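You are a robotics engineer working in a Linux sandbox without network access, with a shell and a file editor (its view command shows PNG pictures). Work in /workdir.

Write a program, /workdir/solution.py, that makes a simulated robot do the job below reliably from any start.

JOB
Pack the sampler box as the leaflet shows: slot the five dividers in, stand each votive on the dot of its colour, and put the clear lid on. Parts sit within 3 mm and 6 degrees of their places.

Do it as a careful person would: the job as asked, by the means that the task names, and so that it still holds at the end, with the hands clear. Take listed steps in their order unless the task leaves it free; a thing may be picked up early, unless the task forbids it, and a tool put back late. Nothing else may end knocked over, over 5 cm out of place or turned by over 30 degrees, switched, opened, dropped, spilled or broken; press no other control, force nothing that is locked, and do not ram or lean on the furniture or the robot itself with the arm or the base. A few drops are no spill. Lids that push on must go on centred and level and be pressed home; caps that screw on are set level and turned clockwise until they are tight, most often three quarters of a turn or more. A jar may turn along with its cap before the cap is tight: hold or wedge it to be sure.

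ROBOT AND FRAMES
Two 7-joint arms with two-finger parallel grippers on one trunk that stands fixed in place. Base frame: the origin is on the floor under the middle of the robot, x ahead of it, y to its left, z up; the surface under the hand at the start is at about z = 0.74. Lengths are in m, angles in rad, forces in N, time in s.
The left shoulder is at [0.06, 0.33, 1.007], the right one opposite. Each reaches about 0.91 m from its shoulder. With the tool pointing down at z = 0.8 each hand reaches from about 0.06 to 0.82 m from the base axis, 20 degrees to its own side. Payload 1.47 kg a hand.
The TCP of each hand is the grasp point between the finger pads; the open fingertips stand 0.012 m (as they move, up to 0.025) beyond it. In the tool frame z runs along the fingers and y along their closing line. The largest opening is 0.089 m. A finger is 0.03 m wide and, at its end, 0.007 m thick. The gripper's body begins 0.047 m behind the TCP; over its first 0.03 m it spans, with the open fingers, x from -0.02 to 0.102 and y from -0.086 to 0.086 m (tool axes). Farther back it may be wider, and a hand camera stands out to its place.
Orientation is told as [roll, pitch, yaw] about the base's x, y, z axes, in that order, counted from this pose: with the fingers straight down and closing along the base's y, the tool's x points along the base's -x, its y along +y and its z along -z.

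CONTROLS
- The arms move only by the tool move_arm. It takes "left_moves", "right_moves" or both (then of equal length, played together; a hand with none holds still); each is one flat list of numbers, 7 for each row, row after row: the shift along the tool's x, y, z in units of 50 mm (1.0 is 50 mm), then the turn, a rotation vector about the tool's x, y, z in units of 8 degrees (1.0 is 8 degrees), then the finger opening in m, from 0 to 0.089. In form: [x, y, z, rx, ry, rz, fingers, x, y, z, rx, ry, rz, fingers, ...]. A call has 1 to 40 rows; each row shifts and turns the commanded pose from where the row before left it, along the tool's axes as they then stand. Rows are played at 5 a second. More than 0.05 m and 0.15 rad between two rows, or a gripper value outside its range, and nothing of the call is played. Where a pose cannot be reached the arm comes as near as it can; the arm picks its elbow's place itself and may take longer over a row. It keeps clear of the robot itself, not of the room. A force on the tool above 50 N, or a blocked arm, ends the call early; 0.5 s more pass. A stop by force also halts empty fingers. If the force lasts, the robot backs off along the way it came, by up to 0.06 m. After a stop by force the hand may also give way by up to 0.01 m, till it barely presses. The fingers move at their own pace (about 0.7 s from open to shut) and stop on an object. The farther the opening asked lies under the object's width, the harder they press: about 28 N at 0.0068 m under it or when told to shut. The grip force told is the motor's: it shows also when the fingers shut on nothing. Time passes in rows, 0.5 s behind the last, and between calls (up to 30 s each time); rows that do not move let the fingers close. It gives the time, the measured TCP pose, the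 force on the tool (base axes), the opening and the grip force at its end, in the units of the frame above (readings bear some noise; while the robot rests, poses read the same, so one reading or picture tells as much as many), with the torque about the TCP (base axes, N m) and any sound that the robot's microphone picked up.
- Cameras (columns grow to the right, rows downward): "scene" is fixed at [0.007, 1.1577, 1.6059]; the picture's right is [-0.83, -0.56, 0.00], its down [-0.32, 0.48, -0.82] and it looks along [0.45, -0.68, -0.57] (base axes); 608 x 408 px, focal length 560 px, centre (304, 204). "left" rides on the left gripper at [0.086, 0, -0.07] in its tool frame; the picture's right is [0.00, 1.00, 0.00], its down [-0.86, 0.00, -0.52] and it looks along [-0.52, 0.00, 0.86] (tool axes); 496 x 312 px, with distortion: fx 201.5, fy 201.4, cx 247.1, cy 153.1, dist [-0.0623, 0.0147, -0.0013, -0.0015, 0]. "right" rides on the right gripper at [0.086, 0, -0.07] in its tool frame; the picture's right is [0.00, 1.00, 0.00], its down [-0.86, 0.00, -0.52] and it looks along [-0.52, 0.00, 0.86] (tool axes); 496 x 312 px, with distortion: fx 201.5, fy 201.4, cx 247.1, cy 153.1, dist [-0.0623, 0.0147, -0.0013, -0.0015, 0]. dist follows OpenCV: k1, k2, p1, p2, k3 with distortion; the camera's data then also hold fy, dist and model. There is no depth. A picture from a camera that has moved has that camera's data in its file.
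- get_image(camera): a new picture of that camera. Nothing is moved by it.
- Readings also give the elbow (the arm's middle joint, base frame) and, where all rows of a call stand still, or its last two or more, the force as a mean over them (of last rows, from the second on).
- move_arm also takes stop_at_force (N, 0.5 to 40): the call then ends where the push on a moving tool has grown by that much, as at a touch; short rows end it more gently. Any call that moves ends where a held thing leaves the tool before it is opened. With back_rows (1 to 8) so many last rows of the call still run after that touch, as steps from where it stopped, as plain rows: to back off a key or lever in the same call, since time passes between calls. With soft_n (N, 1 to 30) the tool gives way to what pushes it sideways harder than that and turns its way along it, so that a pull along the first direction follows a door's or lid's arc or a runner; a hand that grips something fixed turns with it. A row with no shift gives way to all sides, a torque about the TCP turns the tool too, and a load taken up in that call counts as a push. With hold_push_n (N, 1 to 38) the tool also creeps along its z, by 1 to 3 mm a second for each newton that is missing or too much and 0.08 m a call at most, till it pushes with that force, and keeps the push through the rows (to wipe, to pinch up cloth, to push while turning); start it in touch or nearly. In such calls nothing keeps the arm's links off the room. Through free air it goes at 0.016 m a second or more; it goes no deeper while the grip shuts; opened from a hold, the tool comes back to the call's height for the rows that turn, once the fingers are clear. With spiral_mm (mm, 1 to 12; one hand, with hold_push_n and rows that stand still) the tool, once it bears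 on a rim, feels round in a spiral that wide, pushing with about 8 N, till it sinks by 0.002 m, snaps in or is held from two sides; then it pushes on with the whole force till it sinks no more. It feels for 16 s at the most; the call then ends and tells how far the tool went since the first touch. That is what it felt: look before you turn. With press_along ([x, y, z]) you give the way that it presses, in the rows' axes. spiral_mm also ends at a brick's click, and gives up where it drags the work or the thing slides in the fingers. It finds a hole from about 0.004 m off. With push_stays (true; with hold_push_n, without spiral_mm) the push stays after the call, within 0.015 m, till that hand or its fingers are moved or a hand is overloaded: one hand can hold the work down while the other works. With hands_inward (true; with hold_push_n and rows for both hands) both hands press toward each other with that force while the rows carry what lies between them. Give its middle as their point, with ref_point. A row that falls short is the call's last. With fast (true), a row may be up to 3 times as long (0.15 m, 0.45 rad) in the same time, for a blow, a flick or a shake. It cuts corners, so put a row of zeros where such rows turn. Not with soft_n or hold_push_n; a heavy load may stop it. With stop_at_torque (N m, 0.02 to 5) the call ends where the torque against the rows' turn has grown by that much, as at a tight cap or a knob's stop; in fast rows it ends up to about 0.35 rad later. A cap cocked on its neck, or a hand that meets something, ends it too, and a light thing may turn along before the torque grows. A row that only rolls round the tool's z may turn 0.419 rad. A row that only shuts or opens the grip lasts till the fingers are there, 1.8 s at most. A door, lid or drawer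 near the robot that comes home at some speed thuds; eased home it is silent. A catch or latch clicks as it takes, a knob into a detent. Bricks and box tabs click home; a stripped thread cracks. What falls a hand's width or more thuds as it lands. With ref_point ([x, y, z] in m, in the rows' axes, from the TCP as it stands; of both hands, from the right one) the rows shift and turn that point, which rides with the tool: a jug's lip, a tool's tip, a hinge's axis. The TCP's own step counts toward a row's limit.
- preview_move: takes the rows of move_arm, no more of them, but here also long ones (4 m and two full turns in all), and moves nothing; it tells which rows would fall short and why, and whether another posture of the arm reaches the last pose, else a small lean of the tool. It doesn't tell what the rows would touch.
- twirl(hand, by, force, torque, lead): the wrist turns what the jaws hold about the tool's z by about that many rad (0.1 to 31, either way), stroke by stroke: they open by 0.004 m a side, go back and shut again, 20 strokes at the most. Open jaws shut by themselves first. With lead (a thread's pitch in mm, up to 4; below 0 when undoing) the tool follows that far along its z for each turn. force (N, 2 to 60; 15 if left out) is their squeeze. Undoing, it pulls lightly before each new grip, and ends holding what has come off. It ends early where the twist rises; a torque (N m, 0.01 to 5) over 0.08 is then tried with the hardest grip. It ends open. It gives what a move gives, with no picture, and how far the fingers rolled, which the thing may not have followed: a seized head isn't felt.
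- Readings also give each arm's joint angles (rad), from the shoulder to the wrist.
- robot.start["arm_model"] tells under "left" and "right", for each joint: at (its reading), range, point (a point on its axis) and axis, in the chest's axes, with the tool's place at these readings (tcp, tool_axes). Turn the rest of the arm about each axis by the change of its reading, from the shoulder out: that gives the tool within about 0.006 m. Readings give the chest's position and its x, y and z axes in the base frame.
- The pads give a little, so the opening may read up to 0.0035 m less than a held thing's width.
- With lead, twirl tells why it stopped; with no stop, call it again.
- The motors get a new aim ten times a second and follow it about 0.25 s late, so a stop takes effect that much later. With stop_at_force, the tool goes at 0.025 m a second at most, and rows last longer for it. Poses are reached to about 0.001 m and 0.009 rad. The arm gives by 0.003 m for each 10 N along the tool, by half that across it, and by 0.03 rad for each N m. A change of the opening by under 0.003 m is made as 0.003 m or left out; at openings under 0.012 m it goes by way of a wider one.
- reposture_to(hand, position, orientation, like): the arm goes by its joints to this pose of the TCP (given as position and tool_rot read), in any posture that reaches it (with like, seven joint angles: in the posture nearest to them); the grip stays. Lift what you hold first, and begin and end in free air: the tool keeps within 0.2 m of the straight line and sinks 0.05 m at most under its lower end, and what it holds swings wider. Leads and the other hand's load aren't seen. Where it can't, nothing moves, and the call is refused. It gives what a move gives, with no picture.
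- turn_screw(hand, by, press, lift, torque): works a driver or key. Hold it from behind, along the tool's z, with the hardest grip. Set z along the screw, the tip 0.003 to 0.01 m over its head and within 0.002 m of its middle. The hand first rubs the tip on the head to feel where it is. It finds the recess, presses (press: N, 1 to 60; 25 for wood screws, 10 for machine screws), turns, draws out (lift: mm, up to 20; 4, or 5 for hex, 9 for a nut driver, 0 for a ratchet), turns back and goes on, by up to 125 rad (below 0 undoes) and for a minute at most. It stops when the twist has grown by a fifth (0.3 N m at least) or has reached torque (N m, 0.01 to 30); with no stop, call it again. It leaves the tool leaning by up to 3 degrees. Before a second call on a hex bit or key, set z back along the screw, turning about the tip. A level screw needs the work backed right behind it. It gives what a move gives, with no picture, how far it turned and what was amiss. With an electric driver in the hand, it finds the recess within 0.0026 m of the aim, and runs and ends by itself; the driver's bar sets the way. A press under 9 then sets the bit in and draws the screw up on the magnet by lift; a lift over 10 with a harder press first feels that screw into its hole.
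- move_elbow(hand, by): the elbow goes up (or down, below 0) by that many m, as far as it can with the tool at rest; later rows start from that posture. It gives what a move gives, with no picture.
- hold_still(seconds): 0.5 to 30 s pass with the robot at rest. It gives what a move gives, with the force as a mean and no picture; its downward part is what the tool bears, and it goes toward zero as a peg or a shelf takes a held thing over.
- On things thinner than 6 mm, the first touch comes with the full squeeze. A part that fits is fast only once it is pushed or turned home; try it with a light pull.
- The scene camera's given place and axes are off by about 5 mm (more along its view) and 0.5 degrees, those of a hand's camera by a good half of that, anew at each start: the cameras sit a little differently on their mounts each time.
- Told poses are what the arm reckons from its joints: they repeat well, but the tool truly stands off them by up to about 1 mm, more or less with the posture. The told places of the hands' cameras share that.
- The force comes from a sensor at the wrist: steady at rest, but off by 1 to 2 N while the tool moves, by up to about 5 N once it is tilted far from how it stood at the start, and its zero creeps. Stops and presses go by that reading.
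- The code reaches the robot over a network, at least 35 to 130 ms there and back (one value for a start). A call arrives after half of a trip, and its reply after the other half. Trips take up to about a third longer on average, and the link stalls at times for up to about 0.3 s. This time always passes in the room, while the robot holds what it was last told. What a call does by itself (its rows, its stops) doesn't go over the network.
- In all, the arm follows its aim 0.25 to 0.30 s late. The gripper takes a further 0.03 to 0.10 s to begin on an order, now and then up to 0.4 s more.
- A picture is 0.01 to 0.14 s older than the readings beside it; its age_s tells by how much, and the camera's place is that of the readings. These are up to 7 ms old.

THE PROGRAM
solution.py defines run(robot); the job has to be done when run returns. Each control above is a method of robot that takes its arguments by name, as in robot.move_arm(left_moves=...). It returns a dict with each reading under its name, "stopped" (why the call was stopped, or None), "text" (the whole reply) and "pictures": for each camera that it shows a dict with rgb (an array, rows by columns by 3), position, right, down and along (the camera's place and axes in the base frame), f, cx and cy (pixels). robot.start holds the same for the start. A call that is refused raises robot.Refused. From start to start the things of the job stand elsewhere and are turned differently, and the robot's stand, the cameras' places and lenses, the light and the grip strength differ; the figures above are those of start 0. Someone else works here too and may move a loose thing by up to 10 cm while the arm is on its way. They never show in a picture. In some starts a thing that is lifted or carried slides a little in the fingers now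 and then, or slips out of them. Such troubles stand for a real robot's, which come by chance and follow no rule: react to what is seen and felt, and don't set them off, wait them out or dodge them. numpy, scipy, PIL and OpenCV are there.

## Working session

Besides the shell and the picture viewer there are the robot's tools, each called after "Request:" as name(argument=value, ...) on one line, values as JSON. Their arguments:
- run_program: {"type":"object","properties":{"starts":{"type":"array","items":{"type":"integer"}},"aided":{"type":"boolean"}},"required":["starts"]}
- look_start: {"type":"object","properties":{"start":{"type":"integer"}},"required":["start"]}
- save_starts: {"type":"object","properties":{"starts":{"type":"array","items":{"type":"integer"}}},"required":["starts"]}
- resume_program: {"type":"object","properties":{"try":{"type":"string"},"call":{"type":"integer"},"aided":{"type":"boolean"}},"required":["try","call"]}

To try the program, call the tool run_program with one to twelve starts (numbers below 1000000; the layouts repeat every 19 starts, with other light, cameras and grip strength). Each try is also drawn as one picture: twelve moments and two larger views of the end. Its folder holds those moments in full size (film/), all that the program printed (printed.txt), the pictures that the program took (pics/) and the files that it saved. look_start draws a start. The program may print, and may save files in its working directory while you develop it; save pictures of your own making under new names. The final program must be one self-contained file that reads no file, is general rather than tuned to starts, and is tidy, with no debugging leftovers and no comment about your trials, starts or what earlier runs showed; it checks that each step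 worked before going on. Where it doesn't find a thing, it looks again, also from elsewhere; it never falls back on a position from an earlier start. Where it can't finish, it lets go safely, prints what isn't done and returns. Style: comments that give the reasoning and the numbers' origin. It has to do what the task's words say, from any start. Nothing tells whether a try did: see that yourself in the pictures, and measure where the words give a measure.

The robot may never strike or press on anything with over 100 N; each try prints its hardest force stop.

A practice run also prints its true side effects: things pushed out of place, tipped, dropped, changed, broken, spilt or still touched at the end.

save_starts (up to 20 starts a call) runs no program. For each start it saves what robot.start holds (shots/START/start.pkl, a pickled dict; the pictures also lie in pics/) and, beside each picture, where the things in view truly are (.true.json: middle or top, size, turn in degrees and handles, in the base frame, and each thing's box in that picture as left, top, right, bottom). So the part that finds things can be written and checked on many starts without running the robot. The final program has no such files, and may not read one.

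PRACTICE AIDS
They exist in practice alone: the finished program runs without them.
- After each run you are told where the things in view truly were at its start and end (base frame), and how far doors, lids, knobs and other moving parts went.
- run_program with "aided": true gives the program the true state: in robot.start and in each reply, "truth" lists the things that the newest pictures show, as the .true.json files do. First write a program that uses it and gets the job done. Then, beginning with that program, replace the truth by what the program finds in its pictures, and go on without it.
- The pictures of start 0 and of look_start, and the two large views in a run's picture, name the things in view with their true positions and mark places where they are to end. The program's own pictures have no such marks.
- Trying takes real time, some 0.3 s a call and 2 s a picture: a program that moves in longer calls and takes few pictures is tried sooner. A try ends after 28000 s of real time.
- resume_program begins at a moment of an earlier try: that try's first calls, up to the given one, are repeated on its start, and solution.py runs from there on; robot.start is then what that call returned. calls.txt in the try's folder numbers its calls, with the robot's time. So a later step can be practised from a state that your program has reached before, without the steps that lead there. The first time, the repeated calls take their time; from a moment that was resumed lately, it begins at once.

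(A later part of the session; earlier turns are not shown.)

```bash
cd /workdir/dev; cat parts/30_box.py
```

```text
# ------------------------------------------------------------------ seeing the box
def cell_point(box, index, z):
    return box @ np.r_[CELLS[index][0], z]


def slot_pose(box, index):
    """Where a divider belongs: the middle of its top edge, with x along it."""
    middle, angle, _ = SLOTS[index]
    return box @ flat_pose(*middle, angle, FLOOR + DIVIDER_HIGH)


def box_edges(box, view, filled=(), slotted=()):
    """The rims of the free dots, the box's outline and its dividers' tops in this view."""
    eye, circle, edges = box.inverse() @ view.camera.p, ring(20), []
    # A dot shows where the line of sight clears the walls and the dividers.
    fences = [(axis, sign * (RIM_HALF[axis] - 0.008)) for axis in (0, 1) for sign in (-1, 1)]
    fences += [(int(SLOTS[index][2] == LONG), SLOTS[index][0].sum()) for index in slotted]
    for index, (xy, colour) in enumerate(CELLS):
        points = np.r_[xy, FLOOR] + DOT_RADIUS * circle
        at_rim = line_between(points, eye, (RIM - FLOOR) / (eye[2] - FLOOR))
        shown = np.all([(at_rim[:, axis] - at) * np.sign(xy[axis] - at) > 0.003
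                        for axis, at in fences], axis=0)
        edges.append(Edges(box @ points, np.cross(UP, circle) @ box.R.T, circle @ box.R.T, colour,
                           shown=shown & (index not in filled)))
    for axis, sign in itertools.product((0, 1), (-1, 1)):
        out, along = sign * np.eye(3)[axis], np.eye(3)[1 - axis]
        # Of the rim, the ledge and the foot, the outermost in the picture is the outline.
        half, z = max([(RIM_HALF, RIM), (BASE_HALF, LEDGE), (BASE_HALF, TABLE)],
                      key=lambda edge: (edge[0][axis] - eye @ out) / (eye[2] - edge[1]))
        middle, span = out * half[axis] + z * UP, along * (half[1 - axis] - 0.008)
        edges.append(Edges(box @ line_points(middle - span, middle + span, 24),
                           box.R @ along, box.R @ out, "brown"))
    for index, side in itertools.product(slotted, (-1, 1)):
        slot, cells = slot_pose(box, index), round(SLOTS[index][2] / PITCH)
        along = (np.arange(cells)[:, None] - (cells - 1) / 2) * PITCH + np.linspace(-0.018, 0.018, 6)
        points = along.reshape(-1, 1) * [1, 0, 0] + [0, side * DIVIDER_THICK / 2, 0]
        edges.append(Edges(slot @ points, slot.R[:, 0], side * slot.R[:, 1], brighter=True))
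    return edges


def fit_box(view, box, filled, slotted):
    """Fit the box. Its votives (filled: by cell, in its frame) hide some of it, but their tops help."""
    around = view.without([votive.moved(box).hull() for votive in filled.values()])

    def model(x, part):
        if part is around:
            return box_edges(flat_pose(*x), view, filled, slotted)
        return [votive.moved(flat_pose(*x)).top_edges(16, votive.colour) for votive in filled.values()]

    fit = Fit([around, view] if filled else [around], model, [*box.p[:2], box.yaw], [0.01, 0.01, 0.1])
    return flat_pose(*fit.x), fit


def search_box(view, filled=()):
    """The box's rough pose by its colour pattern (dots, or the tops of votives), or None."""
    chart = Chart([0.25, -0.45], [0.9, 0.45], 0.004)
    layers = {}
    for z in (FLOOR, FLOOR + VOTIVE_HIGH):
        pixels = view.project(chart.points(z))
        for colour in PAINTS:
            layers[colour, z] = cv2.blur(view.sample(view.masks[colour] * view.clear, pixels), (4, 4))
    brown = view.sample(view.masks["brown"], view.project(chart.points(RIM)))
    rim = block_corners([-0.05, -0.082], [0.05, 0.082]).tolist() + [[-0.108, 0], [0.108, 0]]
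    best, box = 6.5, None         # of 10 coloured cells and 2 for the brown walls
    for yaw in np.arange(0, 2 * np.pi if filled else np.pi, np.radians(3)):
        axes = turn_z(yaw)[:2, :2]
        score = sum(chart.shifted(layers[colour, FLOOR + VOTIVE_HIGH * (index in filled)], axes @ xy)
                    for index, (xy, colour) in enumerate(CELLS) if colour != "white")
        score += sum(chart.shifted(brown, axes @ xy) for xy in rim) / 3
        if score.max() > best:
            best = score.max()
            box = flat_pose(*chart.xy[np.unravel_index(score.argmax(), score.shape)], yaw)
    return box


def fit_mount(views, mount, box):
    """The camera's true place on the hand, from views of the empty box from several sides."""
    def model(x, view):
        view.camera = view.tool @ mount.nudged(x[3:])
        return box_edges(flat_pose(*x[:3]), view)

    # The task puts the mount's error at about 3 mm and 0.3 degrees.
    fit = Fit(views, model, [*box.p[:2], box.yaw, 0, 0, 0, 0, 0, 0],
              [0.01, 0.01, 0.1] + [0.003] * 3 + [0.005] * 3, (7, 5, 3, 2, 2))
    return mount.nudged(fit.x[3:]), flat_pose(*fit.x[:3]), fit


# ------------------------------------------------------------- seeing the dividers
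NOTCH = 0.0056                    # width of a notch's or a groove's funnel at its mouth


def divider_hull(pose, length):
    return pose @ block_corners([-length / 2, -DIVIDER_THICK / 2, -DIVIDER_HIGH],
                                [length / 2, DIVIDER_THICK / 2, 0.0])


def divider_stops(length):
    """Where along a divider its bright top face begins and ends, by turns."""
    cuts = [-PITCH, 0.0, PITCH] if length == LONG else []
    return [-length / 2] + [cut + side * NOTCH / 2 for cut in cuts for side in (-1, 1)] + [length / 2]


def divider_edges(pose, length):
    """The sides and the ends of a divider's top face; pose is that face's middle."""
    stops = divider_stops(length)
    x_axis, y_axis = pose.R.T[:2]
    edges = []
    for side, ends in ((-1, stops[::2]), (1, stops[1::2])):
        y = side * DIVIDER_THICK / 2
        flank = [line_points([start + 0.002, y, 0], [end - 0.002, y, 0], int((end - start) / 0.004))
                 for start, end in zip(stops[::2], stops[1::2])]
        across = [line_points([x, -0.0007, 0], [x, 0.0007, 0], 4) for x in ends]
        edges += [Edges(pose @ np.concatenate(flank), x_axis, side * y_axis, brighter=True),
                  Edges(pose @ np.concatenate(across), y_axis, side * x_axis, brighter=True)]
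    return edges


def fit_divider(views, pose, length, spread):
    fit = Fit(views, lambda x, view: divider_edges(pose.nudged(x), length), np.zeros(6), spread, (4, 3, 2, 2))
    return pose.nudged(fit.x), fit


def measure_divider(view, pose, length, spread):
    """Fit a divider that lies in line with the camera, and may be 15 mm off lengthwise."""
    plain = fit_divider([view], pose, length, spread)
    along, slides, merit = plain[0].R[:, 0], np.arange(-0.015, 0.015, 0.0002)[:, None], 0.0
    for number, stop in enumerate(divider_stops(length)):
        pixels = view.project(plain[0].p + (stop + slides) * along)
        rise = ndimage.gaussian_filter1d(view.sample(view.rgb, pixels)[:, 2], 2, order=1)
        merit += (-1) ** number * rise * ndimage.minimum_filter1d(view.sees(pixels), 15)
    slid = fit_divider([view], plain[0].shifted(slides[merit.argmax()] * along), length, spread)
    # A notch has a step on either side, so a slide has to explain clearly more of the picture.
    return slid if slid[1].count > plain[1].count + 2 else plain


def search_dividers(view, near, z=BOARD + DIVIDER_HIGH):
    """Rough (pose, length) of the standing dividers whose top edge at height z is in view."""
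    chart = Chart(near[:2] - 0.24, near[:2] + 0.24, 0.0013)
    pixels = view.project(chart.points(z))
    light = np.log(view.sample(view.balanced[..., 2].copy(), pixels) + 0.05)
    pale = ((view.sample(view.saturation, pixels) < 0.27) & view.sees(pixels)).astype(np.float32)
    step, middle, found = chart.step, (len(light) - 1) / 2, []
    for yaw in np.arange(0, np.pi, np.radians(1.5)):
        spin = cv2.getRotationMatrix2D((middle, middle), -np.degrees(yaw), 1)
        turned, allowed = (cv2.warpAffine(layer, spin, layer.shape) for layer in (light, pale))
        # How much whiter (0 to 1) a point is than the ground 4 mm to either side.
        ground = np.maximum(np.roll(turned, 3, 1), np.roll(turned, -3, 1))
        ridge = cv2.dilate(np.clip((turned - ground) / 0.15, 0, 1) * allowed, np.ones((1, 2)))
        total = cv2.blur(ridge, (1, round(SHORT / step)), borderType=cv2.BORDER_CONSTANT)
        for _, j in np.argwhere((total > 0.6) & (total == cv2.dilate(total, np.ones((71, 11))))):
            # Lay both lengths along the line: the right one covers the ridge and no more.
            cover = {length: np.convolve(ridge[:, j] - 0.4, np.ones(round(length / step)), "same")
                     for length in (SHORT, LONG)}
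            length = max(cover, key=lambda key: cover[key].max())
            place = (np.array([cover[length].argmax(), j - 0.5, middle]) - middle) * step
            pose = flat_pose(*(chart.low + middle * step), yaw, z) @ Pose(place)
            found.append((cover[length].max(), pose, length))
    dividers = []
    for _, pose, length in sorted(found, key=lambda item: -item[0]):
        if not any(np.all(np.abs(other.inverse() @ pose.p)[:2] < [0.12, 0.012]) for other, _ in dividers):
            dividers.append((pose, length))
    return dividers


def face_hints(view, chart, z):
    """(pose, length) of the white strips at about height z that may be a fallen divider's face."""
    bright = view.sample(view.masks["bright"] * view.clear, view.project(chart.points(z))) > 0.5
    # Closing fills the notches; opening then takes away the tops of standing dividers.
    for how, size in ((cv2.MORPH_CLOSE, 0.006), (cv2.MORPH_OPEN, 0.014)):
        disc = cv2.getStructuringElement(cv2.MORPH_ELLIPSE, (round(size / chart.step) | 1,) * 2)
        bright = cv2.morphologyEx(np.uint8(bright), how, disc)
    labels, count = ndimage.label(bright)
    hints = []
    for xy in (chart.xy[labels == label + 1] for label in range(count)):
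        spreads, axes = np.linalg.eigh(np.cov(xy.T))
        width, length = np.sqrt(12 * np.abs(spreads))         # as for a filled rectangle
        if width < 2 * DIVIDER_HIGH and 0.6 * SHORT < length < 1.3 * LONG:
            hints.append((flat_pose(*xy.mean(0), np.arctan2(axes[1, 1], axes[0, 1]), z), length))
    return hints


def fit_fallen_divider(views, hints, length):
    """Fit a divider that lies or leans near these hints. The face toward its +y is the upper one."""
    def fitted(face):
        fit = Fit(views, lambda x, _: rectangle_edges(face.nudged(x), half, 14, brighter=True),
                  np.zeros(6), [0.01, 0.01, 0.02, 0.4, 0.05, 0.05], (9, 6, 4, 2.5, 2))
        return face.nudged(fit.x), fit

    # A strip that is partly hidden, or joined with a neighbour, still has one true end and side.
    half = (length / 2, DIVIDER_HIGH / 2)
    face, fit = max((fitted(pose.nudged([end * (seen - length) / 2, across, 0, roll, 0, 0]))
                     for pose, seen in hints for end in (-1, 1)
                     for across in (-0.008, 0.008) for roll in (-0.6, 0.0, 0.6)),
                    key=lambda pair: pair[1].support)

    def notched(side):
        """How much darker than the card round them the notches' places are in this half."""
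        notches = [-PITCH, 0.0, PITCH] if length == LONG else [-PITCH / 2, PITCH / 2]
        points = face @ np.array([line_points([x - 0.007, side * half[1] / 2, 0],
                                              [x + 0.007, side * half[1] / 2, 0], 20) for x in notches])
        blues = np.array([view.sample(view.rgb, view.project(points))[..., 2] for view in views])
        return np.sum(blues.max(2) - blues[..., 5:-5].min(2))

    top = max((-1, 1), key=notched) * (1 if length == LONG else -1)
    return face @ Pose([0.0, top * half[1], -DIVIDER_THICK / 2],
                       axes_along(np.array([0.0, top, 0.0]), (-top, 0.0, 0.0))), fit
```

```bash
cd /workdir/dev; cat parts/50_arm.py
```

```text
# -------------------------------------------------------------------------- motion
# From the arm's model: the lengths from shoulder to elbow and on to the wrist, the angle
# by which the forearm's axis dips under that second line, and where the wrist's middle
# lies from the TCP. Of the full span of 0.649 m the last 15 mm are left unused, since an
# arm that is almost straight is slow and coarse.
UPPER_ARM, FOREARM, FOREARM_DIP = 0.2977, 0.3512, 0.2225
WRIST_BACK, WRIST_SIDE, ARM_SPAN = 0.247, 0.076, 0.634
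# The last joint ends at 3.05 rad, and beyond 2.45 rad the arm swings its elbow out
# to spare it, which could bring the forearm to the wall beside the table.
MOST_TWIST = 2.45
# That wall stands as near as y = -0.51, and the elbow's housing reaches 0.1 m from its middle.
ELBOW_LIMIT = -0.37
POST_GAP = 0.21                   # an elbow nearer to the base axis meets the post between the shoulders
OVER_ALL = BOARD + VOTIVE_HIGH + WICK + 0.010     # what is carried passes above this height
CARRY_HEIGHT = TABLE + 0.135      # the TCP's least height on the way; it also gives a good view


class Load:
    """What a hand holds: its pose or Votive and its corners, both in the tool's frame.

    widths are the openings between which the fingers may come to rest on it.
    """

    def __init__(self, hold, hull, widths, haze=0.0):
        self.hold, self.hull, self.widths, self.haze = hold, hull, widths, haze
        self.taken_at = None      # the tool's pose when it was taken
        self.troubles = 0         # how often something has gone wrong with it in this grip


class Arm:
    """One arm with its camera.

    The tool's orientation is planned as a lean from the vertical and a twist about
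    it. Twist 0 has the camera on the side away from the shoulder, which is the middle
    of the last joint's range; paths never twist through the half turn.
    """

    def __init__(self, robot, side, tint):
        self.robot, self.side, self.tint = robot, side, tint
        start = robot.start
        model = start["arm_model"][side]
        chest = Pose(start["chest position"], np.array(start["chest axes"]).T)
        self.shoulder = chest @ model["point"][0]
        self.first_joint_sense = np.sign(model["axis"][0][2])
        self.last_joint_sense = -np.sign(np.dot(model["axis"][6], model["tool_axes"][2]))
        self.reading = start
        # The commanded pose, from which rows count. The camera's place has less noise
        # than the tool's reading.
        self.aim = camera_pose(start["pictures"][side]) @ TOLD_MOUNT.inverse()
        self.opening = WIDE_OPEN
        self.mount = TOLD_MOUNT
        self.load = None
        self.unreached = []       # poses of which the arm has fallen short

    @property
    def pose(self):
        turned = Rotation.from_euler("xyz", self.reading[self.side + "_tool_rot"])
        return Pose(self.reading[self.side + "_position"], turned.as_matrix() @ TOOL_DOWN)

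    @property
    def width(self):
        return self.reading[self.side + "_grip_width"]

    @property
    def force(self):
        return np.array(self.reading[self.side + "_force"])

    @property
    def joints(self):
        return self.reading[self.side + "_joint angles"]

    def bearing(self, point):
        return np.arctan2(point[1] - self.shoulder[1], point[0] - self.shoulder[0])

    def posed(self, point, twist=0.0, lean=0.0):
        """The tool at a point with this twist, leaning away from the shoulder."""
        bearing = self.bearing(point)
        return Pose(point, turn(lean * heading(bearing - np.pi / 2))
                    @ turn_z(bearing + np.pi + twist) @ TOOL_DOWN)

    def posture(self, pose):
        """With the elbow up: the span from shoulder to wrist, the wrist's bend, the twist, the elbow."""
        along = pose.R[:, 2]
        flange = forearm = pose.p - WRIST_BACK * along - self.shoulder
        for _ in range(4):
            side = unit(forearm - along * (forearm @ along))
            wrist = flange - WRIST_SIDE * side
            span, out = np.linalg.norm(wrist), unit(wrist)
            cosine = (span ** 2 + FOREARM ** 2 - UPPER_ARM ** 2) / (2 * span * FOREARM)
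            dip, down = np.arccos(np.clip(cosine, -1, 1)), -unit(UP - out * out[2])
            forearm = np.cos(dip + FOREARM_DIP) * out + np.sin(dip + FOREARM_DIP) * down
        twist = np.arctan2(np.cross(pose.R[:, 0], side) @ along, pose.R[:, 0] @ side)
        bend = np.arccos(np.clip(forearm @ along, -1, 1)) * np.sign(side @ out)
        return span, bend, twist, self.shoulder + wrist - FOREARM * (np.cos(dip) * out + np.sin(dip) * down)

    def twist(self, pose):
        return self.posture(pose)[2]

    def elbow_aside(self):
        """How far the elbow stands from where it would be at its highest."""
        return np.linalg.norm(self.reading[self.side + "_elbow"] - self.posture(self.pose)[3])

    def reaches(self, pose):
        # A wrist that is nearly straight swings wildly for a small turn of the tool.
        span, bend, twist, elbow = self.posture(pose)
        return (0.22 < span < ARM_SPAN and bend > 0.35 and abs(twist) < MOST_TWIST
                and elbow[1] > ELBOW_LIMIT and np.linalg.norm(elbow[:2]) > POST_GAP
                and not any(np.linalg.norm(pose.step_to(other) / np.repeat([0.05, 0.5], 3)) < 1
                            for other in self.unreached))

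    def handier(self, place, hold):
        """This place for a held thing or the same turned by half a turn, whichever suits the arm."""
        def cost(pose):
            tool = pose @ hold.inverse()
            as_now = tool.R[:, 0] @ self.aim.R[:, 0] > 0.99
            return abs(self.twist(tool)) + 10 * (not self.reaches(tool)) - as_now

        return min(place, place @ Pose(R=turn_z(np.pi)), key=cost)

    def path(self, start, goal, step, turn_step):
        """Poses along a straight line, with the twist kept within the last joint's range."""
        twist0, twist1 = self.twist(start), self.twist(goal)
        lean0, lean1 = (Rotation.from_matrix(turn_between(-UP, pose.R[:, 2])).as_rotvec()
                        for pose in (start, goal))
        joint = self.last_joint_sense * self.joints[6]
        if start is self.aim:
            twist0 = joint + wrap(twist0 - joint)
        yaw0, yaw1 = (Pose(R=turn(-lean) @ pose.R).yaw for pose, lean in ((start, lean0), (goal, lean1)))
        swing = twist1 - twist0 + wrap(yaw1 - yaw0 - twist1 + twist0)
        size = max(np.linalg.norm(goal.p - start.p) / step,
                   (abs(swing) + np.linalg.norm(lean1 - lean0)) / turn_step)
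        # Starting and ending at half speed keeps the load from jerking in the fingers.
        pace = np.r_[0.5, np.ones(int(size)), 0.5] if size > 0.5 else np.ones(1)
        return [Pose(start.p + share * (goal.p - start.p),
                     turn(lean0 + share * (lean1 - lean0)) @ turn_z(yaw0 + share * swing)
                     @ turn_z(np.pi) @ TOOL_DOWN)
                for share in np.cumsum(pace) / pace.sum()]

    def play(self, poses, **options):
        """Send the poses as rows. Gives the reason if the call was stopped."""
        for first in range(0, len(poses), 40):
            way, rows = [self.aim, *poses[first:first + 40]], []
            for step in map(Pose.step_to, way, way[1:]):
                rows += map(float, [*step[:3] / 0.05, *step[3:] / np.radians(8), self.opening])
            try:
                self.reading = self.robot.move_arm(**{self.side + "_moves": rows}, **options)
            except self.robot.Refused as refusal:
                raise Trouble(f"the {self.side} arm refused: {refusal}") from refusal
            self.aim = way[-1]
            if self.reading["stopped"] or "out of reach" in self.reading["text"]:
                self.aim = self.pose  # as the robot itself does then
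                return self.reading["stopped"] or "a pose is out of reach"
            # The pose is reached in steps of 1 mm, so only part of a miss is a true offset;
            # under a push it is the arm giving way.
            if np.linalg.norm(self.force) < 4:
                self.aim = self.aim.nudged(0.3 * self.aim.step_to(self.pose))
        return None

    def check_stop(self, stopped, goal):
        if self.reading["stopped"]:
            raise Trouble(f"the {self.side} arm: {stopped}")
        if stopped:
            self.unreached.append(goal)
            raise FellShort(f"the {self.side} arm: {stopped}")

    def move(self, *goals, step=0.04, turn_step=0.14):
        """Go through free air by way of these poses and come to rest.

        Near the post the arm swings its elbow aside, and would keep it so all the way to
        the wall. While it is aside, the way is gone in short legs and the elbow raised.
        """
        poses = [self.aim]
        for goal in goals:
            poses += self.path(poses[-1], goal, step, turn_step)
        poses = poses[1:]
        while len(poses) > 10 and self.elbow_aside() > 0.05:
            with contextlib.suppress(self.robot.Refused):
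                self.reading = self.robot.move_elbow(hand=self.side, by=0.2)
                D('  elbow', self.side, np.round(self.reading[self.side + '_elbow'], 2), np.round(self.joints, 1), 'aside %.2f' % self.elbow_aside(), self.reading['time_s'], P(self.aim.inverse() @ self.pose))
            if self.elbow_aside() > 0.05:
                self.check_stop(self.play(poses[:6]), goals[-1])
                poses = poses[6:]
        self.check_stop(self.play(poses + poses[-1:]), goals[-1])

    def reposture(self, goal):
        """Go by the joints to a high pose, into the plain posture with the elbow up.

        Left to itself the elbow drifts, and the first joint may then run into its end.
        """
        like = [self.first_joint_sense * self.bearing(goal.p), 0.2, 0.0, 1.7, 0.0, 1.2,
                self.last_joint_sense * self.twist(goal)]
        try:
            self.reading = self.robot.reposture_to(
                hand=self.side, position=goal.p.tolist(), like=[float(q) for q in like],
                orientation=Rotation.from_matrix(goal.R @ TOOL_DOWN).as_euler("xyz").tolist())
        except self.robot.Refused:
            return self.move(goal)
        self.aim = self.pose if self.reading["stopped"] else goal

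    def lifted(self, pose):
        """The pose raised till the gripper and its load pass over everything on the table."""
        corners = [gripper_corners(self.opening)] + ([self.load.hull] if self.load else [])
        lowest = (pose @ np.concatenate(corners))[:, 2].min()
        return pose.shifted(UP * max(0.0, CARRY_HEIGHT - pose.p[2], OVER_ALL - lowest))

    def feel(self, goal, force, step=0.005):
        """Go slowly toward the goal. True if something was met on the way."""
        stopped = self.play(self.path(self.aim, goal, step, 0.03), stop_at_force=force)
        if stopped and "as was asked" not in stopped:
            self.check_stop(stopped, goal)
        return bool(stopped)

    def grip(self, opening):
        self.opening = opening
        self.play([self.aim] * 2)
        return self.width

    def check_load(self):
        if self.width < self.load.widths[0]:
            raise Trouble("the part slipped out of the fingers")

    def look(self, haze=0.0):
        picture = self.robot.get_image(camera=self.side)["pictures"][self.side]
        tool = camera_pose(picture) @ TOLD_MOUNT.inverse()
        return View(picture, tool, self.mount, self.width, self.tint, self.load.haze if self.load else haze)

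    def viewpoint(self, target, distance, twist, lean=0.0, slant=0.35):
        """A pose that shows the target, slant rad from the tool's z toward the fingers.

        The fingers hide what lies beyond 0.65 rad. The tool leans more if it has to.
        """
        for extra in np.arange(0, 0.9, 0.05):
            axes = self.posed(target, twist, lean + extra).R
            ray = axes @ [-np.sin(slant), 0, np.cos(slant)]
            pose = Pose(target - distance * ray - axes @ self.mount.p, axes)
            if pose.p[2] < CARRY_HEIGHT:
                pose = pose.shifted(ray * (CARRY_HEIGHT - pose.p[2]) / ray[2])
            if self.reaches(pose):
                return pose
        return None


def table_tint(picture):
    """The camera's colour cast, from the grey table, which fills much of the picture."""
    pixels = np.asarray(picture["rgb"], float)[:200].reshape(-1, 3)
    brightest, darkest = pixels.max(1), pixels.min(1)
    grey = np.median(pixels[(darkest > 0.75 * brightest) & (brightest > 90) & (brightest < 245)], axis=0)
    return grey / grey.mean()
```

```bash
cd /workdir/dev; cat parts/60_scene.py
```

```text
# ------------------------------------------------------------ what is where: the scene
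# Where to aim a wide view (x, y, twist) when something is sought. Together they cover
# the table from two or three sides; the first three show where the votives are laid out.
STATIONS = {"left": [(0.62, 0.22, 1.57), (0.62, 0.33, 0.0), (0.62, 0.40, -1.57), (0.42, 0.25, 0.0),
                     (0.45, 0.05, 1.0), (0.80, 0.50, 0.0), (0.45, 0.55, -1.0)],
            "right": [(0.58, -0.03, 1.57), (0.62, -0.27, -1.57), (0.62, -0.30, 0.0), (0.42, -0.15, 0.0),
                      (0.62, -0.30, 1.57), (0.45, -0.30, 0.0)]}
WHOLE_TABLE = ([0.22, -0.62], [1.0, 0.76])


class Scene:
    """Keeps track of the things on the table, and moves the arms about among them."""

    def __init__(self, robot):
        self.left, self.right = self.arms = [
            Arm(robot, side, table_tint(robot.start["pictures"][side])) for side in ("left", "right")]
        self.working = None       # the arm that is not parked
        self.box = self.lid = self.leaflet = None
        self.dividers = []        # (pose, length) of those not yet in the box
        self.votives = []         # those not yet on their dots
        self.bare = []            # places where the table's own top has been seen
        self.slotted = set()
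        self.closed = False
        self.filled = {}          # cell index: its votive, in the box's frame

    @property
    def carrier(self):
        return next((arm for arm in self.arms if arm.load), None)

    @property
    def lid_in_hand(self):
        return bool(self.carrier and self.carrier.load.haze)

    # ---- getting about
    def obstacles(self, but=None):
        clouds = [votive.cloud() for votive in self.votives + self.packed() if votive is not but]
        clouds += [block_cloud(pose, [-length / 2, -0.002, -DIVIDER_HIGH], [length / 2, 0.002, 0.0])
                   for pose, length in self.dividers if pose is not but]
        if self.box:
            clouds.append(block_cloud(self.box, [*-BASE_HALF, TABLE], [*BASE_HALF, RIM]))
        if self.lid and self.lid is not but and not self.lid_in_hand:
            clouds.append(block_cloud(self.lid, [*-BASE_HALF, -LID_HIGH], [*BASE_HALF, 0.0]))
        if self.leaflet:
            clouds.append(leaflet_cloud(self.leaflet))
        return np.concatenate([np.zeros((0, 3)), *clouds])

    def packed(self):
        return [votive.moved(self.box) for votive in self.filled.values()]

    def parking(self, arm):
        """The right arm parks with its upper arm upright, which keeps the elbow off the wall.

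        Its hand stays 0.33 m from the box's middle, so that the left hand has room at every cell.
        """
        if arm is self.left:
            return arm.posed([0.28, 0.58, 1.02], -0.8)
        return arm.posed([0.50, min(self.box.p[1], 0.0) - 0.33 if self.box else -0.33, 1.02])

    def park(self, arm):
        goal = self.parking(arm)
        with contextlib.suppress(FellShort):
            self.travel(arm, goal)
        arm.reposture(goal)

    def use(self, arm):
        """Only one arm is over the table at a time."""
        if self.working not in (arm, None):
            self.park(self.working)
        elif abs(arm.joints[2]) > 0.9 and not arm.load:       # the elbow has drifted
            self.park(arm)
        self.working = arm
        return arm

    def turning_place(self, arm, pose):
        """Where the hand may turn and go across: well short of the leaflet, and upright.

        A leaning tool would fold the arm on the way, so it is first swung in under the wrist.
        """
        upright = arm.lifted(arm.posed(pose.p - WRIST_BACK * pose.R[:, 2] * [1, 1, 0], arm.twist(pose)))
        if pose.R[2, 2] > -0.85 and arm.reaches(upright):
            pose = upright
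        limit = self.leaflet.p[0] - 0.12 if self.leaflet else np.inf
        return pose.shifted([min(limit - pose.p[0], 0.0), 0, 0])

    def travel(self, arm, goal):
        """Up, across and down to the goal."""
        across, turning = (goal.p - arm.aim.p)[:2], arm.aim.step_to(goal)[3:]
        if np.linalg.norm(across) < 0.015 and np.linalg.norm(turning) < 0.15:
            return arm.move(goal)
        ends = [arm.lifted(arm.aim), arm.lifted(goal)]
        arm.move(ends[0], *(self.turning_place(arm, pose) for pose in ends), ends[1], goal)

    def view_of(self, arm, target, distance, twist):
        """A picture of the target from about this side, or None if the arm can't get there."""
        if not arm.load:
            arm.opening = WIDE_OPEN
        room = Room(self.obstacles(), BOARD, arm.opening)
        for change in (0.0, 0.4, -0.4, 0.8, -0.8):
            pose = arm.viewpoint(np.array(target, float), distance, twist + change)
            if pose and room.gap(arm.lifted(pose)) >= Room.PLENTY:
                with contextlib.suppress(FellShort):      # a picture from nearby does as well
                    self.travel(self.use(arm), arm.lifted(pose))
                return arm.look(LID_HAZE * self.closed)
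        return None

    def nearer_arms(self, point):
        return sorted(self.arms, key=lambda arm: np.linalg.norm(point - arm.shoulder))

    def close_views(self, target, distance, twists):
        """Pictures of the target from these sides, one at a time."""
        arms = self.nearer_arms(target)
        arm = self.working if self.working and self.working.reaches(self.working.posed(target)) else arms[0]
        return filter(None, (self.view_of(arm, target, distance, twist) for twist in twists))

    def wide_views(self, arms):
        """Pictures from all stations of these arms, one at a time."""
        for arm in arms:
            yield from filter(None, (self.view_of(arm, [x, y, TABLE], 0.37, twist)
                                     for x, y, twist in STATIONS[arm.side]))

    # ---- the box
    def calibrate(self, arm):
        """Find the empty box, and measure the camera's mount on it from four sides."""
        views = list(itertools.islice(self.wide_views([arm]), 1))
        self.box = next(map(search_box, views), None) or self.box or self.seek_box()
        for twist, distance in ((2.0, 0.24), (0.7, 0.26), (-0.7, 0.20), (-1.9, 0.24)):
            views += filter(None, [self.view_of(arm, self.box @ (FLOOR * UP), distance, twist)])
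        for guess in filter(None, map(search_box, views[::-1])):
            mount, box, fit = fit_mount(views, TOLD_MOUNT, guess)
            D('mount', arm.side, np.round(fit.x[3:] * 1e3, 1), P(box), F(fit))
            if fit.support > 0.85 and len(views) > 3:
                arm.mount, self.box = mount, box
                self.leaflet = self.leaflet or find_leaflet(views)
                return
        self.box = None
        raise Trouble("the pictures of the box don't agree")

    def see_box(self, view, hidden=(), guess=None):
        """Measure the box in this view, which the hulls hidden partly cover. True if it shows."""
        guess = guess or self.box
        cover = [votive.hull() for votive in self.votives] + [*hidden]
        box, fit = fit_box(view.without(cover), guess, self.filled, self.slotted)
        D('box', P(box), F(fit))
        if fit.support < 0.6 or fit.count < 25:
            return False
        self.box = box
        return True

    def seek_box(self):
        for view in self.wide_views([self.working] + [arm for arm in self.arms if arm is not self.working]):
            box = search_box(view, self.filled)
            if box and self.box and abs(wrap(box.yaw - self.box.yaw)) > np.pi / 2 and not self.filled:
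                box = box @ Pose(R=turn_z(np.pi))
            if box and self.see_box(view, guess=box):
                return self.box
        raise Trouble("the box is nowhere to be seen")

    def find_box(self, view, hidden=()):
        """Measure the box, which may have been moved since it was last seen."""
        before = self.box
        if not self.see_box(view, hidden):
            box = search_box(view.without(hidden), self.filled)
            if box and abs(wrap(box.yaw - before.yaw)) > np.pi / 2:
                box = box @ Pose(R=turn_z(np.pi))
            if not (box and self.see_box(view, hidden, box)):
                self.seek_box()
                raise Trouble("the box had to be sought")
        if np.linalg.norm(self.box.p - before.p) > 0.008:
            raise Trouble("the box has been moved")

    def in_box(self, point, margin=0.0):
        return self.box and np.all(np.abs(self.box.inverse() @ point)[:2] < BASE_HALF + margin)

    # ---- the dividers and the lid
    def note_dividers(self, view, near):
        found = [(*fit_divider([view], pose, length, [0.003, 0.003, 1e-6, 1e-6, 1e-6, 0.03]), length)
                 for pose, length in search_dividers(view, near) if not self.in_box(pose.p)]
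        for pose, fit, length in found:
            D('divider', length, P(pose), F(fit))
            if fit.support > 0.82:
                self.dividers = [old for old in self.dividers if np.linalg.norm(old[0].p - pose.p) > 0.02]
                self.dividers.append((pose, length))

    def find_divider(self, length):
        """Of the loose dividers of this length, one that is in the box, else the farthest from the lid."""
        def looks():
            for wide in self.wide_views([self.right, self.left]):
                near = wide.on_level(wide.centre, BOARD)
                hints = [pose.p for pose, _ in search_dividers(wide, near) if not self.in_box(pose.p)]
                if hints:
                    middle = np.median(hints, axis=0)
                    yield from ((view, middle) for view in self.close_views(middle, 0.28, (-1.57, 1.57)))

        search = looks()
        while not any(size == length for _, size in self.dividers):
            look = next(search, None)
            if look is None:
                raise Trouble("no divider of the next length is to be seen")
            self.note_dividers(*look)
        return min((pose for pose, size in self.dividers if size == length),
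                   key=lambda pose: (not self.in_box(pose.p), pose.p[0]))

    def measure_lid(self, head):
        """Look at the knob from two sides, and from more if the lid's outline is not clear."""
        looks = []
        for view in self.close_views(head - HEAD_HEIGHT * UP, 0.21, (-1.3, 1.3, 0.0, -2.2)):
            looks.append((view, knob_hints(view, Chart(head - 0.13, head + 0.13, 0.002), head[2])[:3]))
            views, hints = zip(*looks[-2:])
            points = [point for point, miss in (crossing(views, pair) for pair in itertools.product(*hints))
                      if len(views) == 2 and miss < 0.006 and 0.05 < point[2] - TABLE < 0.16]
            # A lid that has fallen may lie askew on the rack or on the box.
            for most_tilt, point in itertools.product((0.0, np.radians(24)), points[:2]):
                lid, fit = search_lid(views, point, most_tilt)
                D('lid', P(lid), F(fit))
                if fit.support > 0.5:
                    return lid
        return None

    def find_lid(self):
        def hints():
            if self.lid:
                yield self.lid @ (HEAD_HEIGHT * UP)
            for view in self.wide_views([self.right, self.left]):
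                places = knob_hints(view, Chart(*WHOLE_TABLE, 0.002), BOARD + LID_HIGH + HEAD_HEIGHT)
                yield from [place for place in places if self.is_free_place(place)][:2]

        self.lid = next(filter(None, map(self.measure_lid, hints())), None)
        if not self.lid:
            raise Trouble("the lid is nowhere to be seen")

    # ---- the votives
    def is_free_place(self, point):
        """Neither in the box nor on the leaflet, both of which bear coloured prints."""
        behind, across, _ = self.leaflet.inverse() @ point if self.leaflet else (-1, 0, 0)
        return not self.in_box(point) and not (behind > 0.01 and abs(across) < LEAFLET_WIDE / 2)

    def note_votives(self, view, chart, missing=None):
        """Bring the list of loose votives up to date in the part of the table that is charted.

        A votive of the missing colour may have fallen, so weaker signs of it are followed up.
        """
        def may_be_loose(hint):
            if hint.colour == missing and self.in_box(hint.middle):
                return not nearest_votive(self.packed(), missing, hint.middle, 0.03)
            return self.is_free_place(hint.middle)

        hints = list(filter(may_be_loose, votive_hints(view, chart, missing == "white")))
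        kept = []
        for votive in self.votives + hints:
            if any(np.linalg.norm((votive.middle - other.middle)[:2]) < 0.028 for other in kept):
                continue
            clear = in_front(view, votive, self.votives + hints + self.packed())
            if not chart.holds(votive.middle) or np.mean(clear.sees(clear.project(votive.hull()))) < 0.6:
                kept.append(votive)
                continue
            hinted = nearest_votive(hints, votive.colour, votive.middle, 0.02)
            fitted, fit = fit_votive([clear], votive, STANDING if votive.upright else KNOWN_TILT)
            fitted.sure = fit.support > 0.72 and np.linalg.norm(view.camera.p - fitted.middle) < 0.28
            D('votive', V(fitted), F(fit), 'hinted' * bool(hinted), 'old' * (votive in self.votives))
            if fit.support > 0.55 and (fitted.sure or not votive.sure):
                kept.append(fitted)
            elif hinted or fit.support > 0.55:
                votive.sure &= fit.support > 0.4
                kept.append(votive)
        self.votives = kept

    def votive_near(self, colour, place, within):
        return nearest_votive(self.votives, colour, place, within)

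    def inspect(self, votive):
        """Look closely at a votive; if it doesn't stand, from more sides. None if it is none."""
        views = []
        for view in self.close_views(votive.middle, 0.19, (0.0, -1.2, 1.2)):
            self.note_votives(view, Chart(votive.middle - 0.14, votive.middle + 0.14, 0.0025))
            votive = self.votive_near(votive.colour, votive.middle, 0.03) or votive
            if votive.sure and votive.upright:
                return votive
            views.append(in_front(view, votive, self.votives + self.packed()))
        self.votives = [other for other in self.votives if other is not votive]
        if views:
            votive, fit = fit_any_votive(views, votive)
            D('inspected', V(votive), F(fit))
            if fit.support > 0.55:
                votive.sure = True        # a toppled votive may have given more than one hint
                self.votives = [other for other in self.votives
                                if np.linalg.norm(other.middle - votive.middle) > 0.028] + [votive]
                return votive
        return None

    def find_votive(self, colour, goal):
        """A votive of this colour that has been seen closely; the one nearest to the goal."""
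        search = ((view, missing) for missing in (None, colour) for view in self.wide_views(self.arms))
        for _ in range(60):
            votive = self.votive_near(colour, goal, np.inf)
            if votive and votive.sure:
                return votive
            if votive:
                self.inspect(votive)
                continue
            view, missing = next(search, (None, None))
            if view is None:
                break
            self.note_votives(view, Chart(*WHOLE_TABLE, 0.0025), missing)
        raise Trouble(f"no {colour} votive is to be seen")

    def bare_spots(self, arm):
        """Places on the bare table before the box and the board, which both arms reach."""
        middle = np.array([0.40, 0.14, TABLE])
        view = self.view_of(arm, middle, 0.33, 0.0)
        if view is None:
            return []
        chart = Chart(middle - [0.09, 0.2, 0], middle + [0.15, 0.26, 0], 0.0025)
        self.note_votives(view, chart)
        pixels = view.project(chart.points(TABLE))
        grey = view.sees(pixels) & (view.sample(view.saturation, pixels) < 0.2)
        grey &= view.sample(view.value, pixels) > 0.2
        room = ndimage.distance_transform_edt(np.pad(grey, 1))[1:-1, 1:-1] * chart.step
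        spots = chart.points(TABLE)[::12, ::12][room[::12, ::12] > 0.04]
        cloud = self.obstacles()[:, :2]
        gaps = [min(np.linalg.norm(cloud - spot[:2], axis=1).min(), 0.1) for spot in spots]
        order = np.argsort([0.2 * np.linalg.norm(spot - middle) - gap for spot, gap in zip(spots, gaps)])
        chosen = []
        for i in order:
            if gaps[i] > 0.045 and all(np.linalg.norm(spots[i] - other) > 0.055 for other in chosen):
                chosen.append(spots[i])
        self.bare += chosen
        return chosen[:8]
```

```bash
cd /workdir/dev; sed -n 1,330p parts/70_job.py
```

```text
# ------------------------------------------------------------------------- the job
def pinch(tilt, depth):
    """The place and the axis, in the tool's frame, of something round held between the pads.

    The pads' middle lies on the axis, depth under the top. The thing is tilted about
    the closing line; above 0 the camera is on the upper side.
    """
    axis = np.array([np.sin(tilt), 0.0, -np.cos(tilt)])
    return PADS + depth * axis, axis


def pinch_depth(tilt, reach):
    """The depth for pinch at which the fingers' lowest corner is reach under the top."""
    return reach - 0.009 * np.cos(tilt) - 0.015 * abs(np.sin(tilt))


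def votive_hold(colour, tilt, depth, beyond=0.0):
    """A pinched votive in the tool's frame, its axis this far beyond the pads' middle."""
    top, axis = pinch(tilt, depth)
    return Votive(colour, top - axis * VOTIVE_HIGH / 2 + beyond * unit(UP - axis * axis[2]), axis)


def way_out(tool):
    """The direction nearest to straight up in which the open fingers pass what is between them."""
    return unit(UP - tool.R[:, 1] * tool.R[2, 1])


# A packed votive stands 22 mm above the dividers, so the fingers may cover 17 mm of it.
BOX_REACH = 0.017
# Between packed votives the fingers have room to open by 3 mm a side only.
NARROW, ROOMY = 2 * VOTIVE_RADIUS + 0.006, 2 * VOTIVE_RADIUS + 0.012
# A toppled votive is held 5 mm nearer to the tips, which keeps leaning fingers off the table.
TIP_HOLD = 0.005
HELD_DIVIDER = [0.001, 0.0003, 1e-6, 0.003, 0.01]         # its play between the pads: y, z, three turns
SLOTTED_DIVIDER = [0.001, 0.0004, 0.002, 1e-6, 0.02, 0.003]       # and in its grooves: x as well
MOST_TRIES = 12                   # for one step; a toppled votive takes three without any trouble
MOST_TROUBLES = 3                 # with one grip
LEAST_GAP = 0.0018                # the arm reaches a pose to about 1 mm


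class Job(Scene):
    """The steps. Each may be begun anew after a Trouble, with or without a load in the hand."""

    def __init__(self, robot):
        super().__init__(robot)
        self.spots = []           # free places on the table, as seen for the votive in hand
        self.surveyed = False
        self.lid_home = None      # where the lid was first taken
        self.reviewed = False     # whether all votives have been measured since the box was last touched

    # ---- taking and letting go
    def take(self, arm, grasp, load, clear_at):
        """From just over the grasp: go down, shut the fingers, check the width and lift."""
        out = way_out(grasp)
        arm.move(grasp.shifted(out * clear_at))
        arm.feel(grasp, 5)
        short_by = arm.pose.inverse() @ grasp.p
        if np.linalg.norm(short_by) > 0.003:
            raise Trouble("the fingers met something on the way down")
        opening = arm.opening
        if not load.widths[0] < arm.grip(0.0) < load.widths[1]:
            arm.grip(opening)
            raise Trouble("the fingers did not find the part")
        load.hold = load.hold.shifted(short_by * [1, 0, 1])       # the fingers centre it along y
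        arm.load, load.taken_at = load, arm.aim
        arm.move(grasp.shifted(out * (clear_at + 0.015)), step=0.012)
        arm.check_load()

    def let_go(self, arm, opening, rise):
        arm.grip(opening)
        arm.load = None
        arm.move(arm.aim.shifted(way_out(arm.aim) * rise), step=0.02)

    def put_back(self, arm):
        """Set the load down where it was taken."""
        load, out = arm.load, way_out(arm.load.taken_at)
        self.travel(arm, load.taken_at.shifted(0.045 * out))
        arm.feel(load.taken_at.shifted(-0.003 * out), 4)
        self.let_go(arm, load.widths[1] + 0.004, 0.06)

    def recover(self):
        """Back out upward. A load that keeps giving trouble is put back, to be taken anew."""
        arm = self.working
        if arm.load and arm.grip(0.0) < arm.load.widths[0]:
            if self.lid_in_hand:      # what has slipped out is first sought under the hand
                self.lid = (arm.pose @ arm.load.hold).at_height(BOARD + LID_HIGH)
            elif isinstance(arm.load.hold, Votive):
                colour, place = arm.load.hold.colour, np.r_[arm.pose.p[:2], BOARD + VOTIVE_HIGH / 2]
                if not self.votive_near(colour, place, 0.04):
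                    self.votives.append(Votive(colour, place))
            arm.load = None
            D('LOST', P(arm.pose))
        out = way_out(arm.aim)
        arm.move(arm.aim.shifted(out * (arm.lifted(arm.aim).p[2] - arm.aim.p[2]) / out[2]), step=0.015)
        if arm.load:
            arm.load.troubles += 1
            if arm.load.troubles >= MOST_TROUBLES:
                self.put_back(arm)

    # ---- the dividers
    def take_divider(self, index):
        length = SLOTS[index][2]
        divider = self.find_divider(length)
        # It is held in the middle. Tilted by 9 degrees, the camera stands 10 mm short of a short
        # divider's end and sees it as one sharp edge; of a long one it sees a notch from above.
        top, axis = pinch(0.16, pinch_depth(0.16, 0.015))
        hold = Pose(top, axes_along(axis, (1.0, 0.0, 0.0)))

        def grasp_at(pose):
            return min((pose @ Pose(R=turn_z(half)) @ hold.inverse() for half in (0, np.pi)),
                       key=lambda tool: abs(arm.twist(tool) + 0.3))

        arm = self.use(self.nearer_arms(divider.p)[0])
        arm.opening = 0.007       # leaves 2 mm to the divider, and as much to the lid beside the rack
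        self.travel(arm, grasp_at(divider).shifted(0.05 * UP) @ Pose([(length - SHORT) / 2, 0.0, 0.0]))
        self.dividers = [item for item in self.dividers if item[0] is not divider]
        divider, fit = measure_divider(arm.look(), divider, length, [0.003, 0.003, 1e-4, 1e-6, 1e-6, 0.03])
        D('rack', P(divider), F(fit))
        if fit.support < 0.8:
            self.dividers = []
            raise Trouble("the divider is no longer where it was")
        self.take(arm, grasp_at(divider), Load(hold, divider_hull(hold, length), (0.0012, 0.005)), 0.045)

    def insert_divider(self, index):
        arm, length = self.use(self.carrier), SLOTS[index][2]
        hold = arm.load.hold

        def slot():
            return arm.handier(slot_pose(self.box, index), hold)

        self.travel(arm, (slot() @ hold.inverse()).shifted(UP * (DIVIDER_HIGH + 0.014)))
        for look in range(6):
            arm.check_load()
            view = arm.look()
            # A long divider shows only a notch, which tells its place less surely than the
            # rack's picture did; it is gone by after a jam.
            if length == SHORT or arm.load.troubles:
                held, _ = measure_divider(view, view.tool @ arm.load.hold, length, [0.001, *HELD_DIVIDER])
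            else:
                held, _ = fit_divider([view], view.tool @ arm.load.hold, length, [1e-6, *HELD_DIVIDER])
            hold = view.tool.inverse() @ held
            self.find_box(view, [divider_hull(held, length)])
            ends = slot().inverse() @ (held @ np.array([[-length / 2, 0, 0], [length / 2, 0, 0]]))
            D('held', P(hold), F(_), 'rel', P(slot().inverse() @ held))
            # The grooves' funnels catch 1.3 mm to either side, and less lengthwise.
            if look and abs(ends[:, 0].mean()) < 0.0006 and np.abs(ends[:, 1]).max() < 0.0009:
                break
            arm.move((slot() @ hold.inverse()).shifted(UP * (DIVIDER_HIGH + 0.007)))
        seat = slot() @ hold.inverse()
        for _ in range(2):        # a funnel that has to nudge the box ends the first push
            touched = arm.feel(arm.aim.at_height(seat.p[2] - 0.006), 6, 0.003) or arm.force[2] > 3
            arm.check_load()
            proud = arm.pose.p[2] - seat.p[2]
            D('inserted', P(slot().inverse() @ arm.pose @ hold), arm.reading[arm.side + '_force'], arm.reading[arm.side + '_wrist_torque'])
            if proud < 0.020:
                break
        if 0.008 < proud < 0.020:     # with one end caught it has tipped in the fingers: take it anew
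            arm.load.troubles += MOST_TROUBLES
        if not touched or proud > 0.008:
            raise Trouble("the divider did not go home")
        self.let_go(arm, 0.016, 0.05)

    def check_divider(self, index):
        """Seen from the side, a divider that stands proud or askew misses its model."""
        arm, length = self.working, SLOTS[index][2]
        pose = slot = slot_pose(self.box, index)
        across = wrap(arm.twist(Pose(slot.p, slot.R @ TOOL_DOWN)) + np.pi / 2, np.pi)
        for view in self.close_views(slot.p, 0.2, (across, across - np.sign(across))):
            self.find_box(view, [divider_hull(slot, length)])
            slot = slot_pose(self.box, index)
            pose, fit = max((fit_divider([view], slot.shifted(rise * UP), length, SLOTTED_DIVIDER)
                             for rise in (0.0, 0.006)), key=lambda pair: pair[1].count)
            D('seat', P(slot.inverse() @ pose), F(fit))
            if fit.support > 0.6 and np.linalg.norm(pose.p - slot.p) < 0.0025:
                self.slotted.add(index)
                return
        self.dividers.append((pose, length))
        raise Trouble("the divider does not sit in its slot")

    def slot_divider(self, index):
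        if not self.carrier:
            self.take_divider(index)
        self.insert_divider(index)
        self.check_divider(index)

    # ---- the votives
    def best_pose(self, arm, hold, votive, room):
        """(gap, pose): the roomiest pose in reach at which the held votive is this one."""
        best, in_tool = (-np.inf, -np.inf, None), hold.frame.inverse()
        for spin in np.radians(np.arange(0, 360, 3)):
            tool = votive.frame @ Pose(R=turn_z(spin)) @ in_tool
            if tool.R[2, 2] > -0.3 or abs(tool.R[2, 1]) > 0.5:
                continue
            if arm.reaches(tool) and arm.reaches(tool.shifted(0.085 * way_out(tool))):
                gap = room.gap(tool)
                turning = np.linalg.norm(arm.aim.step_to(tool)[3:]) + abs(arm.twist(tool))
                merit = min(gap, 0.007) - 0.0002 * turning - 0.004 * abs(tool.R[2, 1])
                best = max(best, (merit, gap, tool), key=lambda item: item[0])
        return best[1:]

    def on_dot(self, index):
        return Votive(CELLS[index][1], cell_point(self.box, index, FLOOR + VOTIVE_HIGH / 2))

    def opening_for(self, votive):
        return NARROW if self.in_box(votive.middle) else ROOMY

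    def room_at(self, votive, opening):
        """The boards are not mapped, so only a place that was seen bare counts as lower than they."""
        bare = any(np.linalg.norm((votive.middle - spot)[:2]) < 0.015 for spot in self.bare)
        return Room(self.obstacles(but=votive), TABLE if bare else BOARD, opening)

    def set_down_poses(self, arm, hold, lying):
        """(votive, tool) for setting the held votive down on the bare table."""
        axes, height = (ring(12), FOOT_RADIUS) if lying else ([UP], VOTIVE_HIGH / 2)
        for spot, axis in itertools.product(self.spots, axes):
            votive = Votive(hold.colour, spot + height * UP, axis)
            gap, tool = self.best_pose(arm, hold, votive, self.room_at(votive, ROOMY))
            if gap > 0.004 and (not lying or self.can_stand(votive)):
                yield votive, tool

    def can_stand(self, votive):
        """Whether this lying votive could be taken with a lean of 30 degrees and stood with one of 60."""
        hold = votive_hold(votive.colour, np.radians(60), 0.012, TIP_HOLD)
        return any(self.best_pose(arm, hold, votive, self.room_at(votive, ROOMY))[0] > 0.004
                   and next(self.set_down_poses(arm, hold, False), None) for arm in self.arms)

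    def plan_direct(self, votive, index):
        """(arm, hold) for a grasp that also fits in the cell, or None."""
        at_start = self.room_at(votive, self.opening_for(votive))
        in_box = Room(self.obstacles(but=votive), BOARD, NARROW)
        plans = []
        for tilt, arm in itertools.product(np.radians([0, 10, 20, -10]), self.arms):
            hold = votive_hold(votive.colour, tilt, pinch_depth(tilt, BOX_REACH))
            gap = self.best_pose(arm, hold, votive, at_start)[0]
            if gap > LEAST_GAP:
                gap = min(gap, self.best_pose(arm, hold, self.on_dot(index), in_box)[0])
            if gap > LEAST_GAP:   # room comes first, then a plain grasp, then keeping to one arm
                merit = min(gap, 0.0035) - 0.002 * abs(tilt) + 0.0006 * (arm is self.working)
                plans.append((merit, arm, hold))
        return max(plans, key=lambda plan: plan[0])[1:] if plans else None

    def plan_aside(self, votive):
        """(arm, hold) for a grasp with which the votive can be stood, or else laid, on the table."""
        at_start = self.room_at(votive, self.opening_for(votive))
        plans = []
        depths = [0.010] if votive.upright else [0.022, 0.012, 0.034, 0.043]
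        for arm, tilt, depth in itertools.product(self.arms, np.radians(np.arange(-40, 150, 10)), depths):
            hold = votive_hold(votive.colour, tilt, depth, 0.0 if votive.upright else TIP_HOLD)
            gap = self.best_pose(arm, hold, votive, at_start)[0]
            if gap > LEAST_GAP:   # the left arm has no wall beside it
                plans.append((min(gap, 0.006) - 0.002 * abs(tilt) + 0.002 * (arm is self.left), arm, hold))
        plans.sort(key=lambda plan: -plan[0])
        if plans and not self.spots:
            self.spots = self.bare_spots(self.nearer_arms(votive.middle)[0])
        for lying, (_, arm, hold) in itertools.product((False, True), plans):
            if next(self.set_down_poses(arm, hold, lying), None):
                return arm, hold
        return None

    def choose_votive(self, index):
        """(votive, arm, hold): a votive for this cell, or else one that stands in its way."""
        colour = CELLS[index][1]
        first = self.find_votive(colour, self.on_dot(index).middle)
        near = sorted(self.votives, key=lambda votive: np.linalg.norm(votive.middle - first.middle))
        for seen in ([votive for votive in near if votive.colour == colour]
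                     + [votive for votive in near[:4] if votive.colour != colour]):
            votive = self.votive_near(seen.colour, seen.middle, 0.02)     # each look renews the list
            if votive and not votive.sure:
                votive = self.inspect(votive)
            if not votive:
                continue
            plan = self.plan_direct(votive, index) if votive.colour == colour else None
            if plan := plan or self.plan_aside(votive):
                return self.votive_near(votive.colour, votive.middle, 0.02) or votive, *plan
        raise Trouble(f"the {colour} votive can't be taken where it is")

    def take_votive(self, index):
        self.spots = []
        votive, arm, hold = self.choose_votive(index)
        self.use(arm).opening = self.opening_for(votive)
        gap, grasp = self.best_pose(arm, hold, votive, self.room_at(votive, arm.opening))
        D('plan', arm.side, V(votive), 'hold', V(hold), 'gap %.1f' % (gap * 1e3))
        if not grasp:
            raise Trouble("the votive is out of reach")
        self.travel(arm, grasp.shifted(0.085 * way_out(grasp)))
        view = arm.look()
        self.note_votives(view, Chart(votive.middle - 0.14, votive.middle + 0.14, 0.0025))
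        votive = self.votive_near(votive.colour, votive.middle, 0.008)
        if not (votive and votive.sure):
            raise Trouble("the votive is no longer where it was")
        votive.sure = False       # if the grasp fails, it has to be looked at anew
        seen = votive
        # One picture tells the height to about 2 mm, which is enough to tell what it stands on.
        rise = min([FLOOR] if self.in_box(votive.middle) else [TABLE, BOARD],
                   key=lambda z: abs(z - votive.foot[2])) - votive.foot[2]
        D('near', V(votive), 'rise %.1f' % (rise * 1e3))
        if votive.upright and abs(rise) < 0.003:
            clear = in_front(view, votive, self.votives + self.packed())
            fitted, _ = fit_votive([clear], votive.shifted(rise * UP), KNOWN_LEVEL, 0.003)
            votive = Votive(votive.colour, fitted.middle)
        gap, grasp = self.best_pose(arm, hold, votive, self.room_at(seen, arm.opening))
        if gap < LEAST_GAP / 2:
            raise Trouble("there is no longer room round the votive")
        self.travel(arm, grasp.shifted(0.085 * way_out(grasp)))
        self.take(arm, grasp, Load(hold, hold.hull(), (0.031, 0.041)), 0.045)
        self.votives.remove(seen)

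    def see_held_votive(self, arm):
        """A picture, and the votive in the tool's frame. Its depth hardly shows in the picture."""
        arm.check_load()
        view = arm.look()
        as_taken = arm.load.hold.moved(view.tool)
        held, fit = fit_votive([view], as_taken, KNOWN_LEVEL, 0.005)
        D('held', V(held.moved(view.tool.inverse())), F(fit))
        if fit.support < 0.65:    # it may have slid or turned between the pads
            slid, better = fit_votive([view], as_taken, [0.004, 0.004, 0.003, 0.15, 0.15], 0.008)
            D('slid', V(slid.moved(view.tool.inverse())), F(better))
            if better.support > fit.support + 0.2:
                held = slid
            elif fit.support < 0.4:
                held = as_taken
        return view, held.moved(view.tool.inverse())

    def lower(self, arm, tool):
        """Set the load down, with the tool at about this pose."""
        arm.feel(tool.shifted(-0.004 * UP), 4)
        arm.check_load()
        D('lowered', P(tool.inverse() @ arm.pose), arm.reading[arm.side + '_force'])
        if arm.pose.p[2] - tool.p[2] > 0.012:
            raise Trouble("the votive met something on the way down")
```

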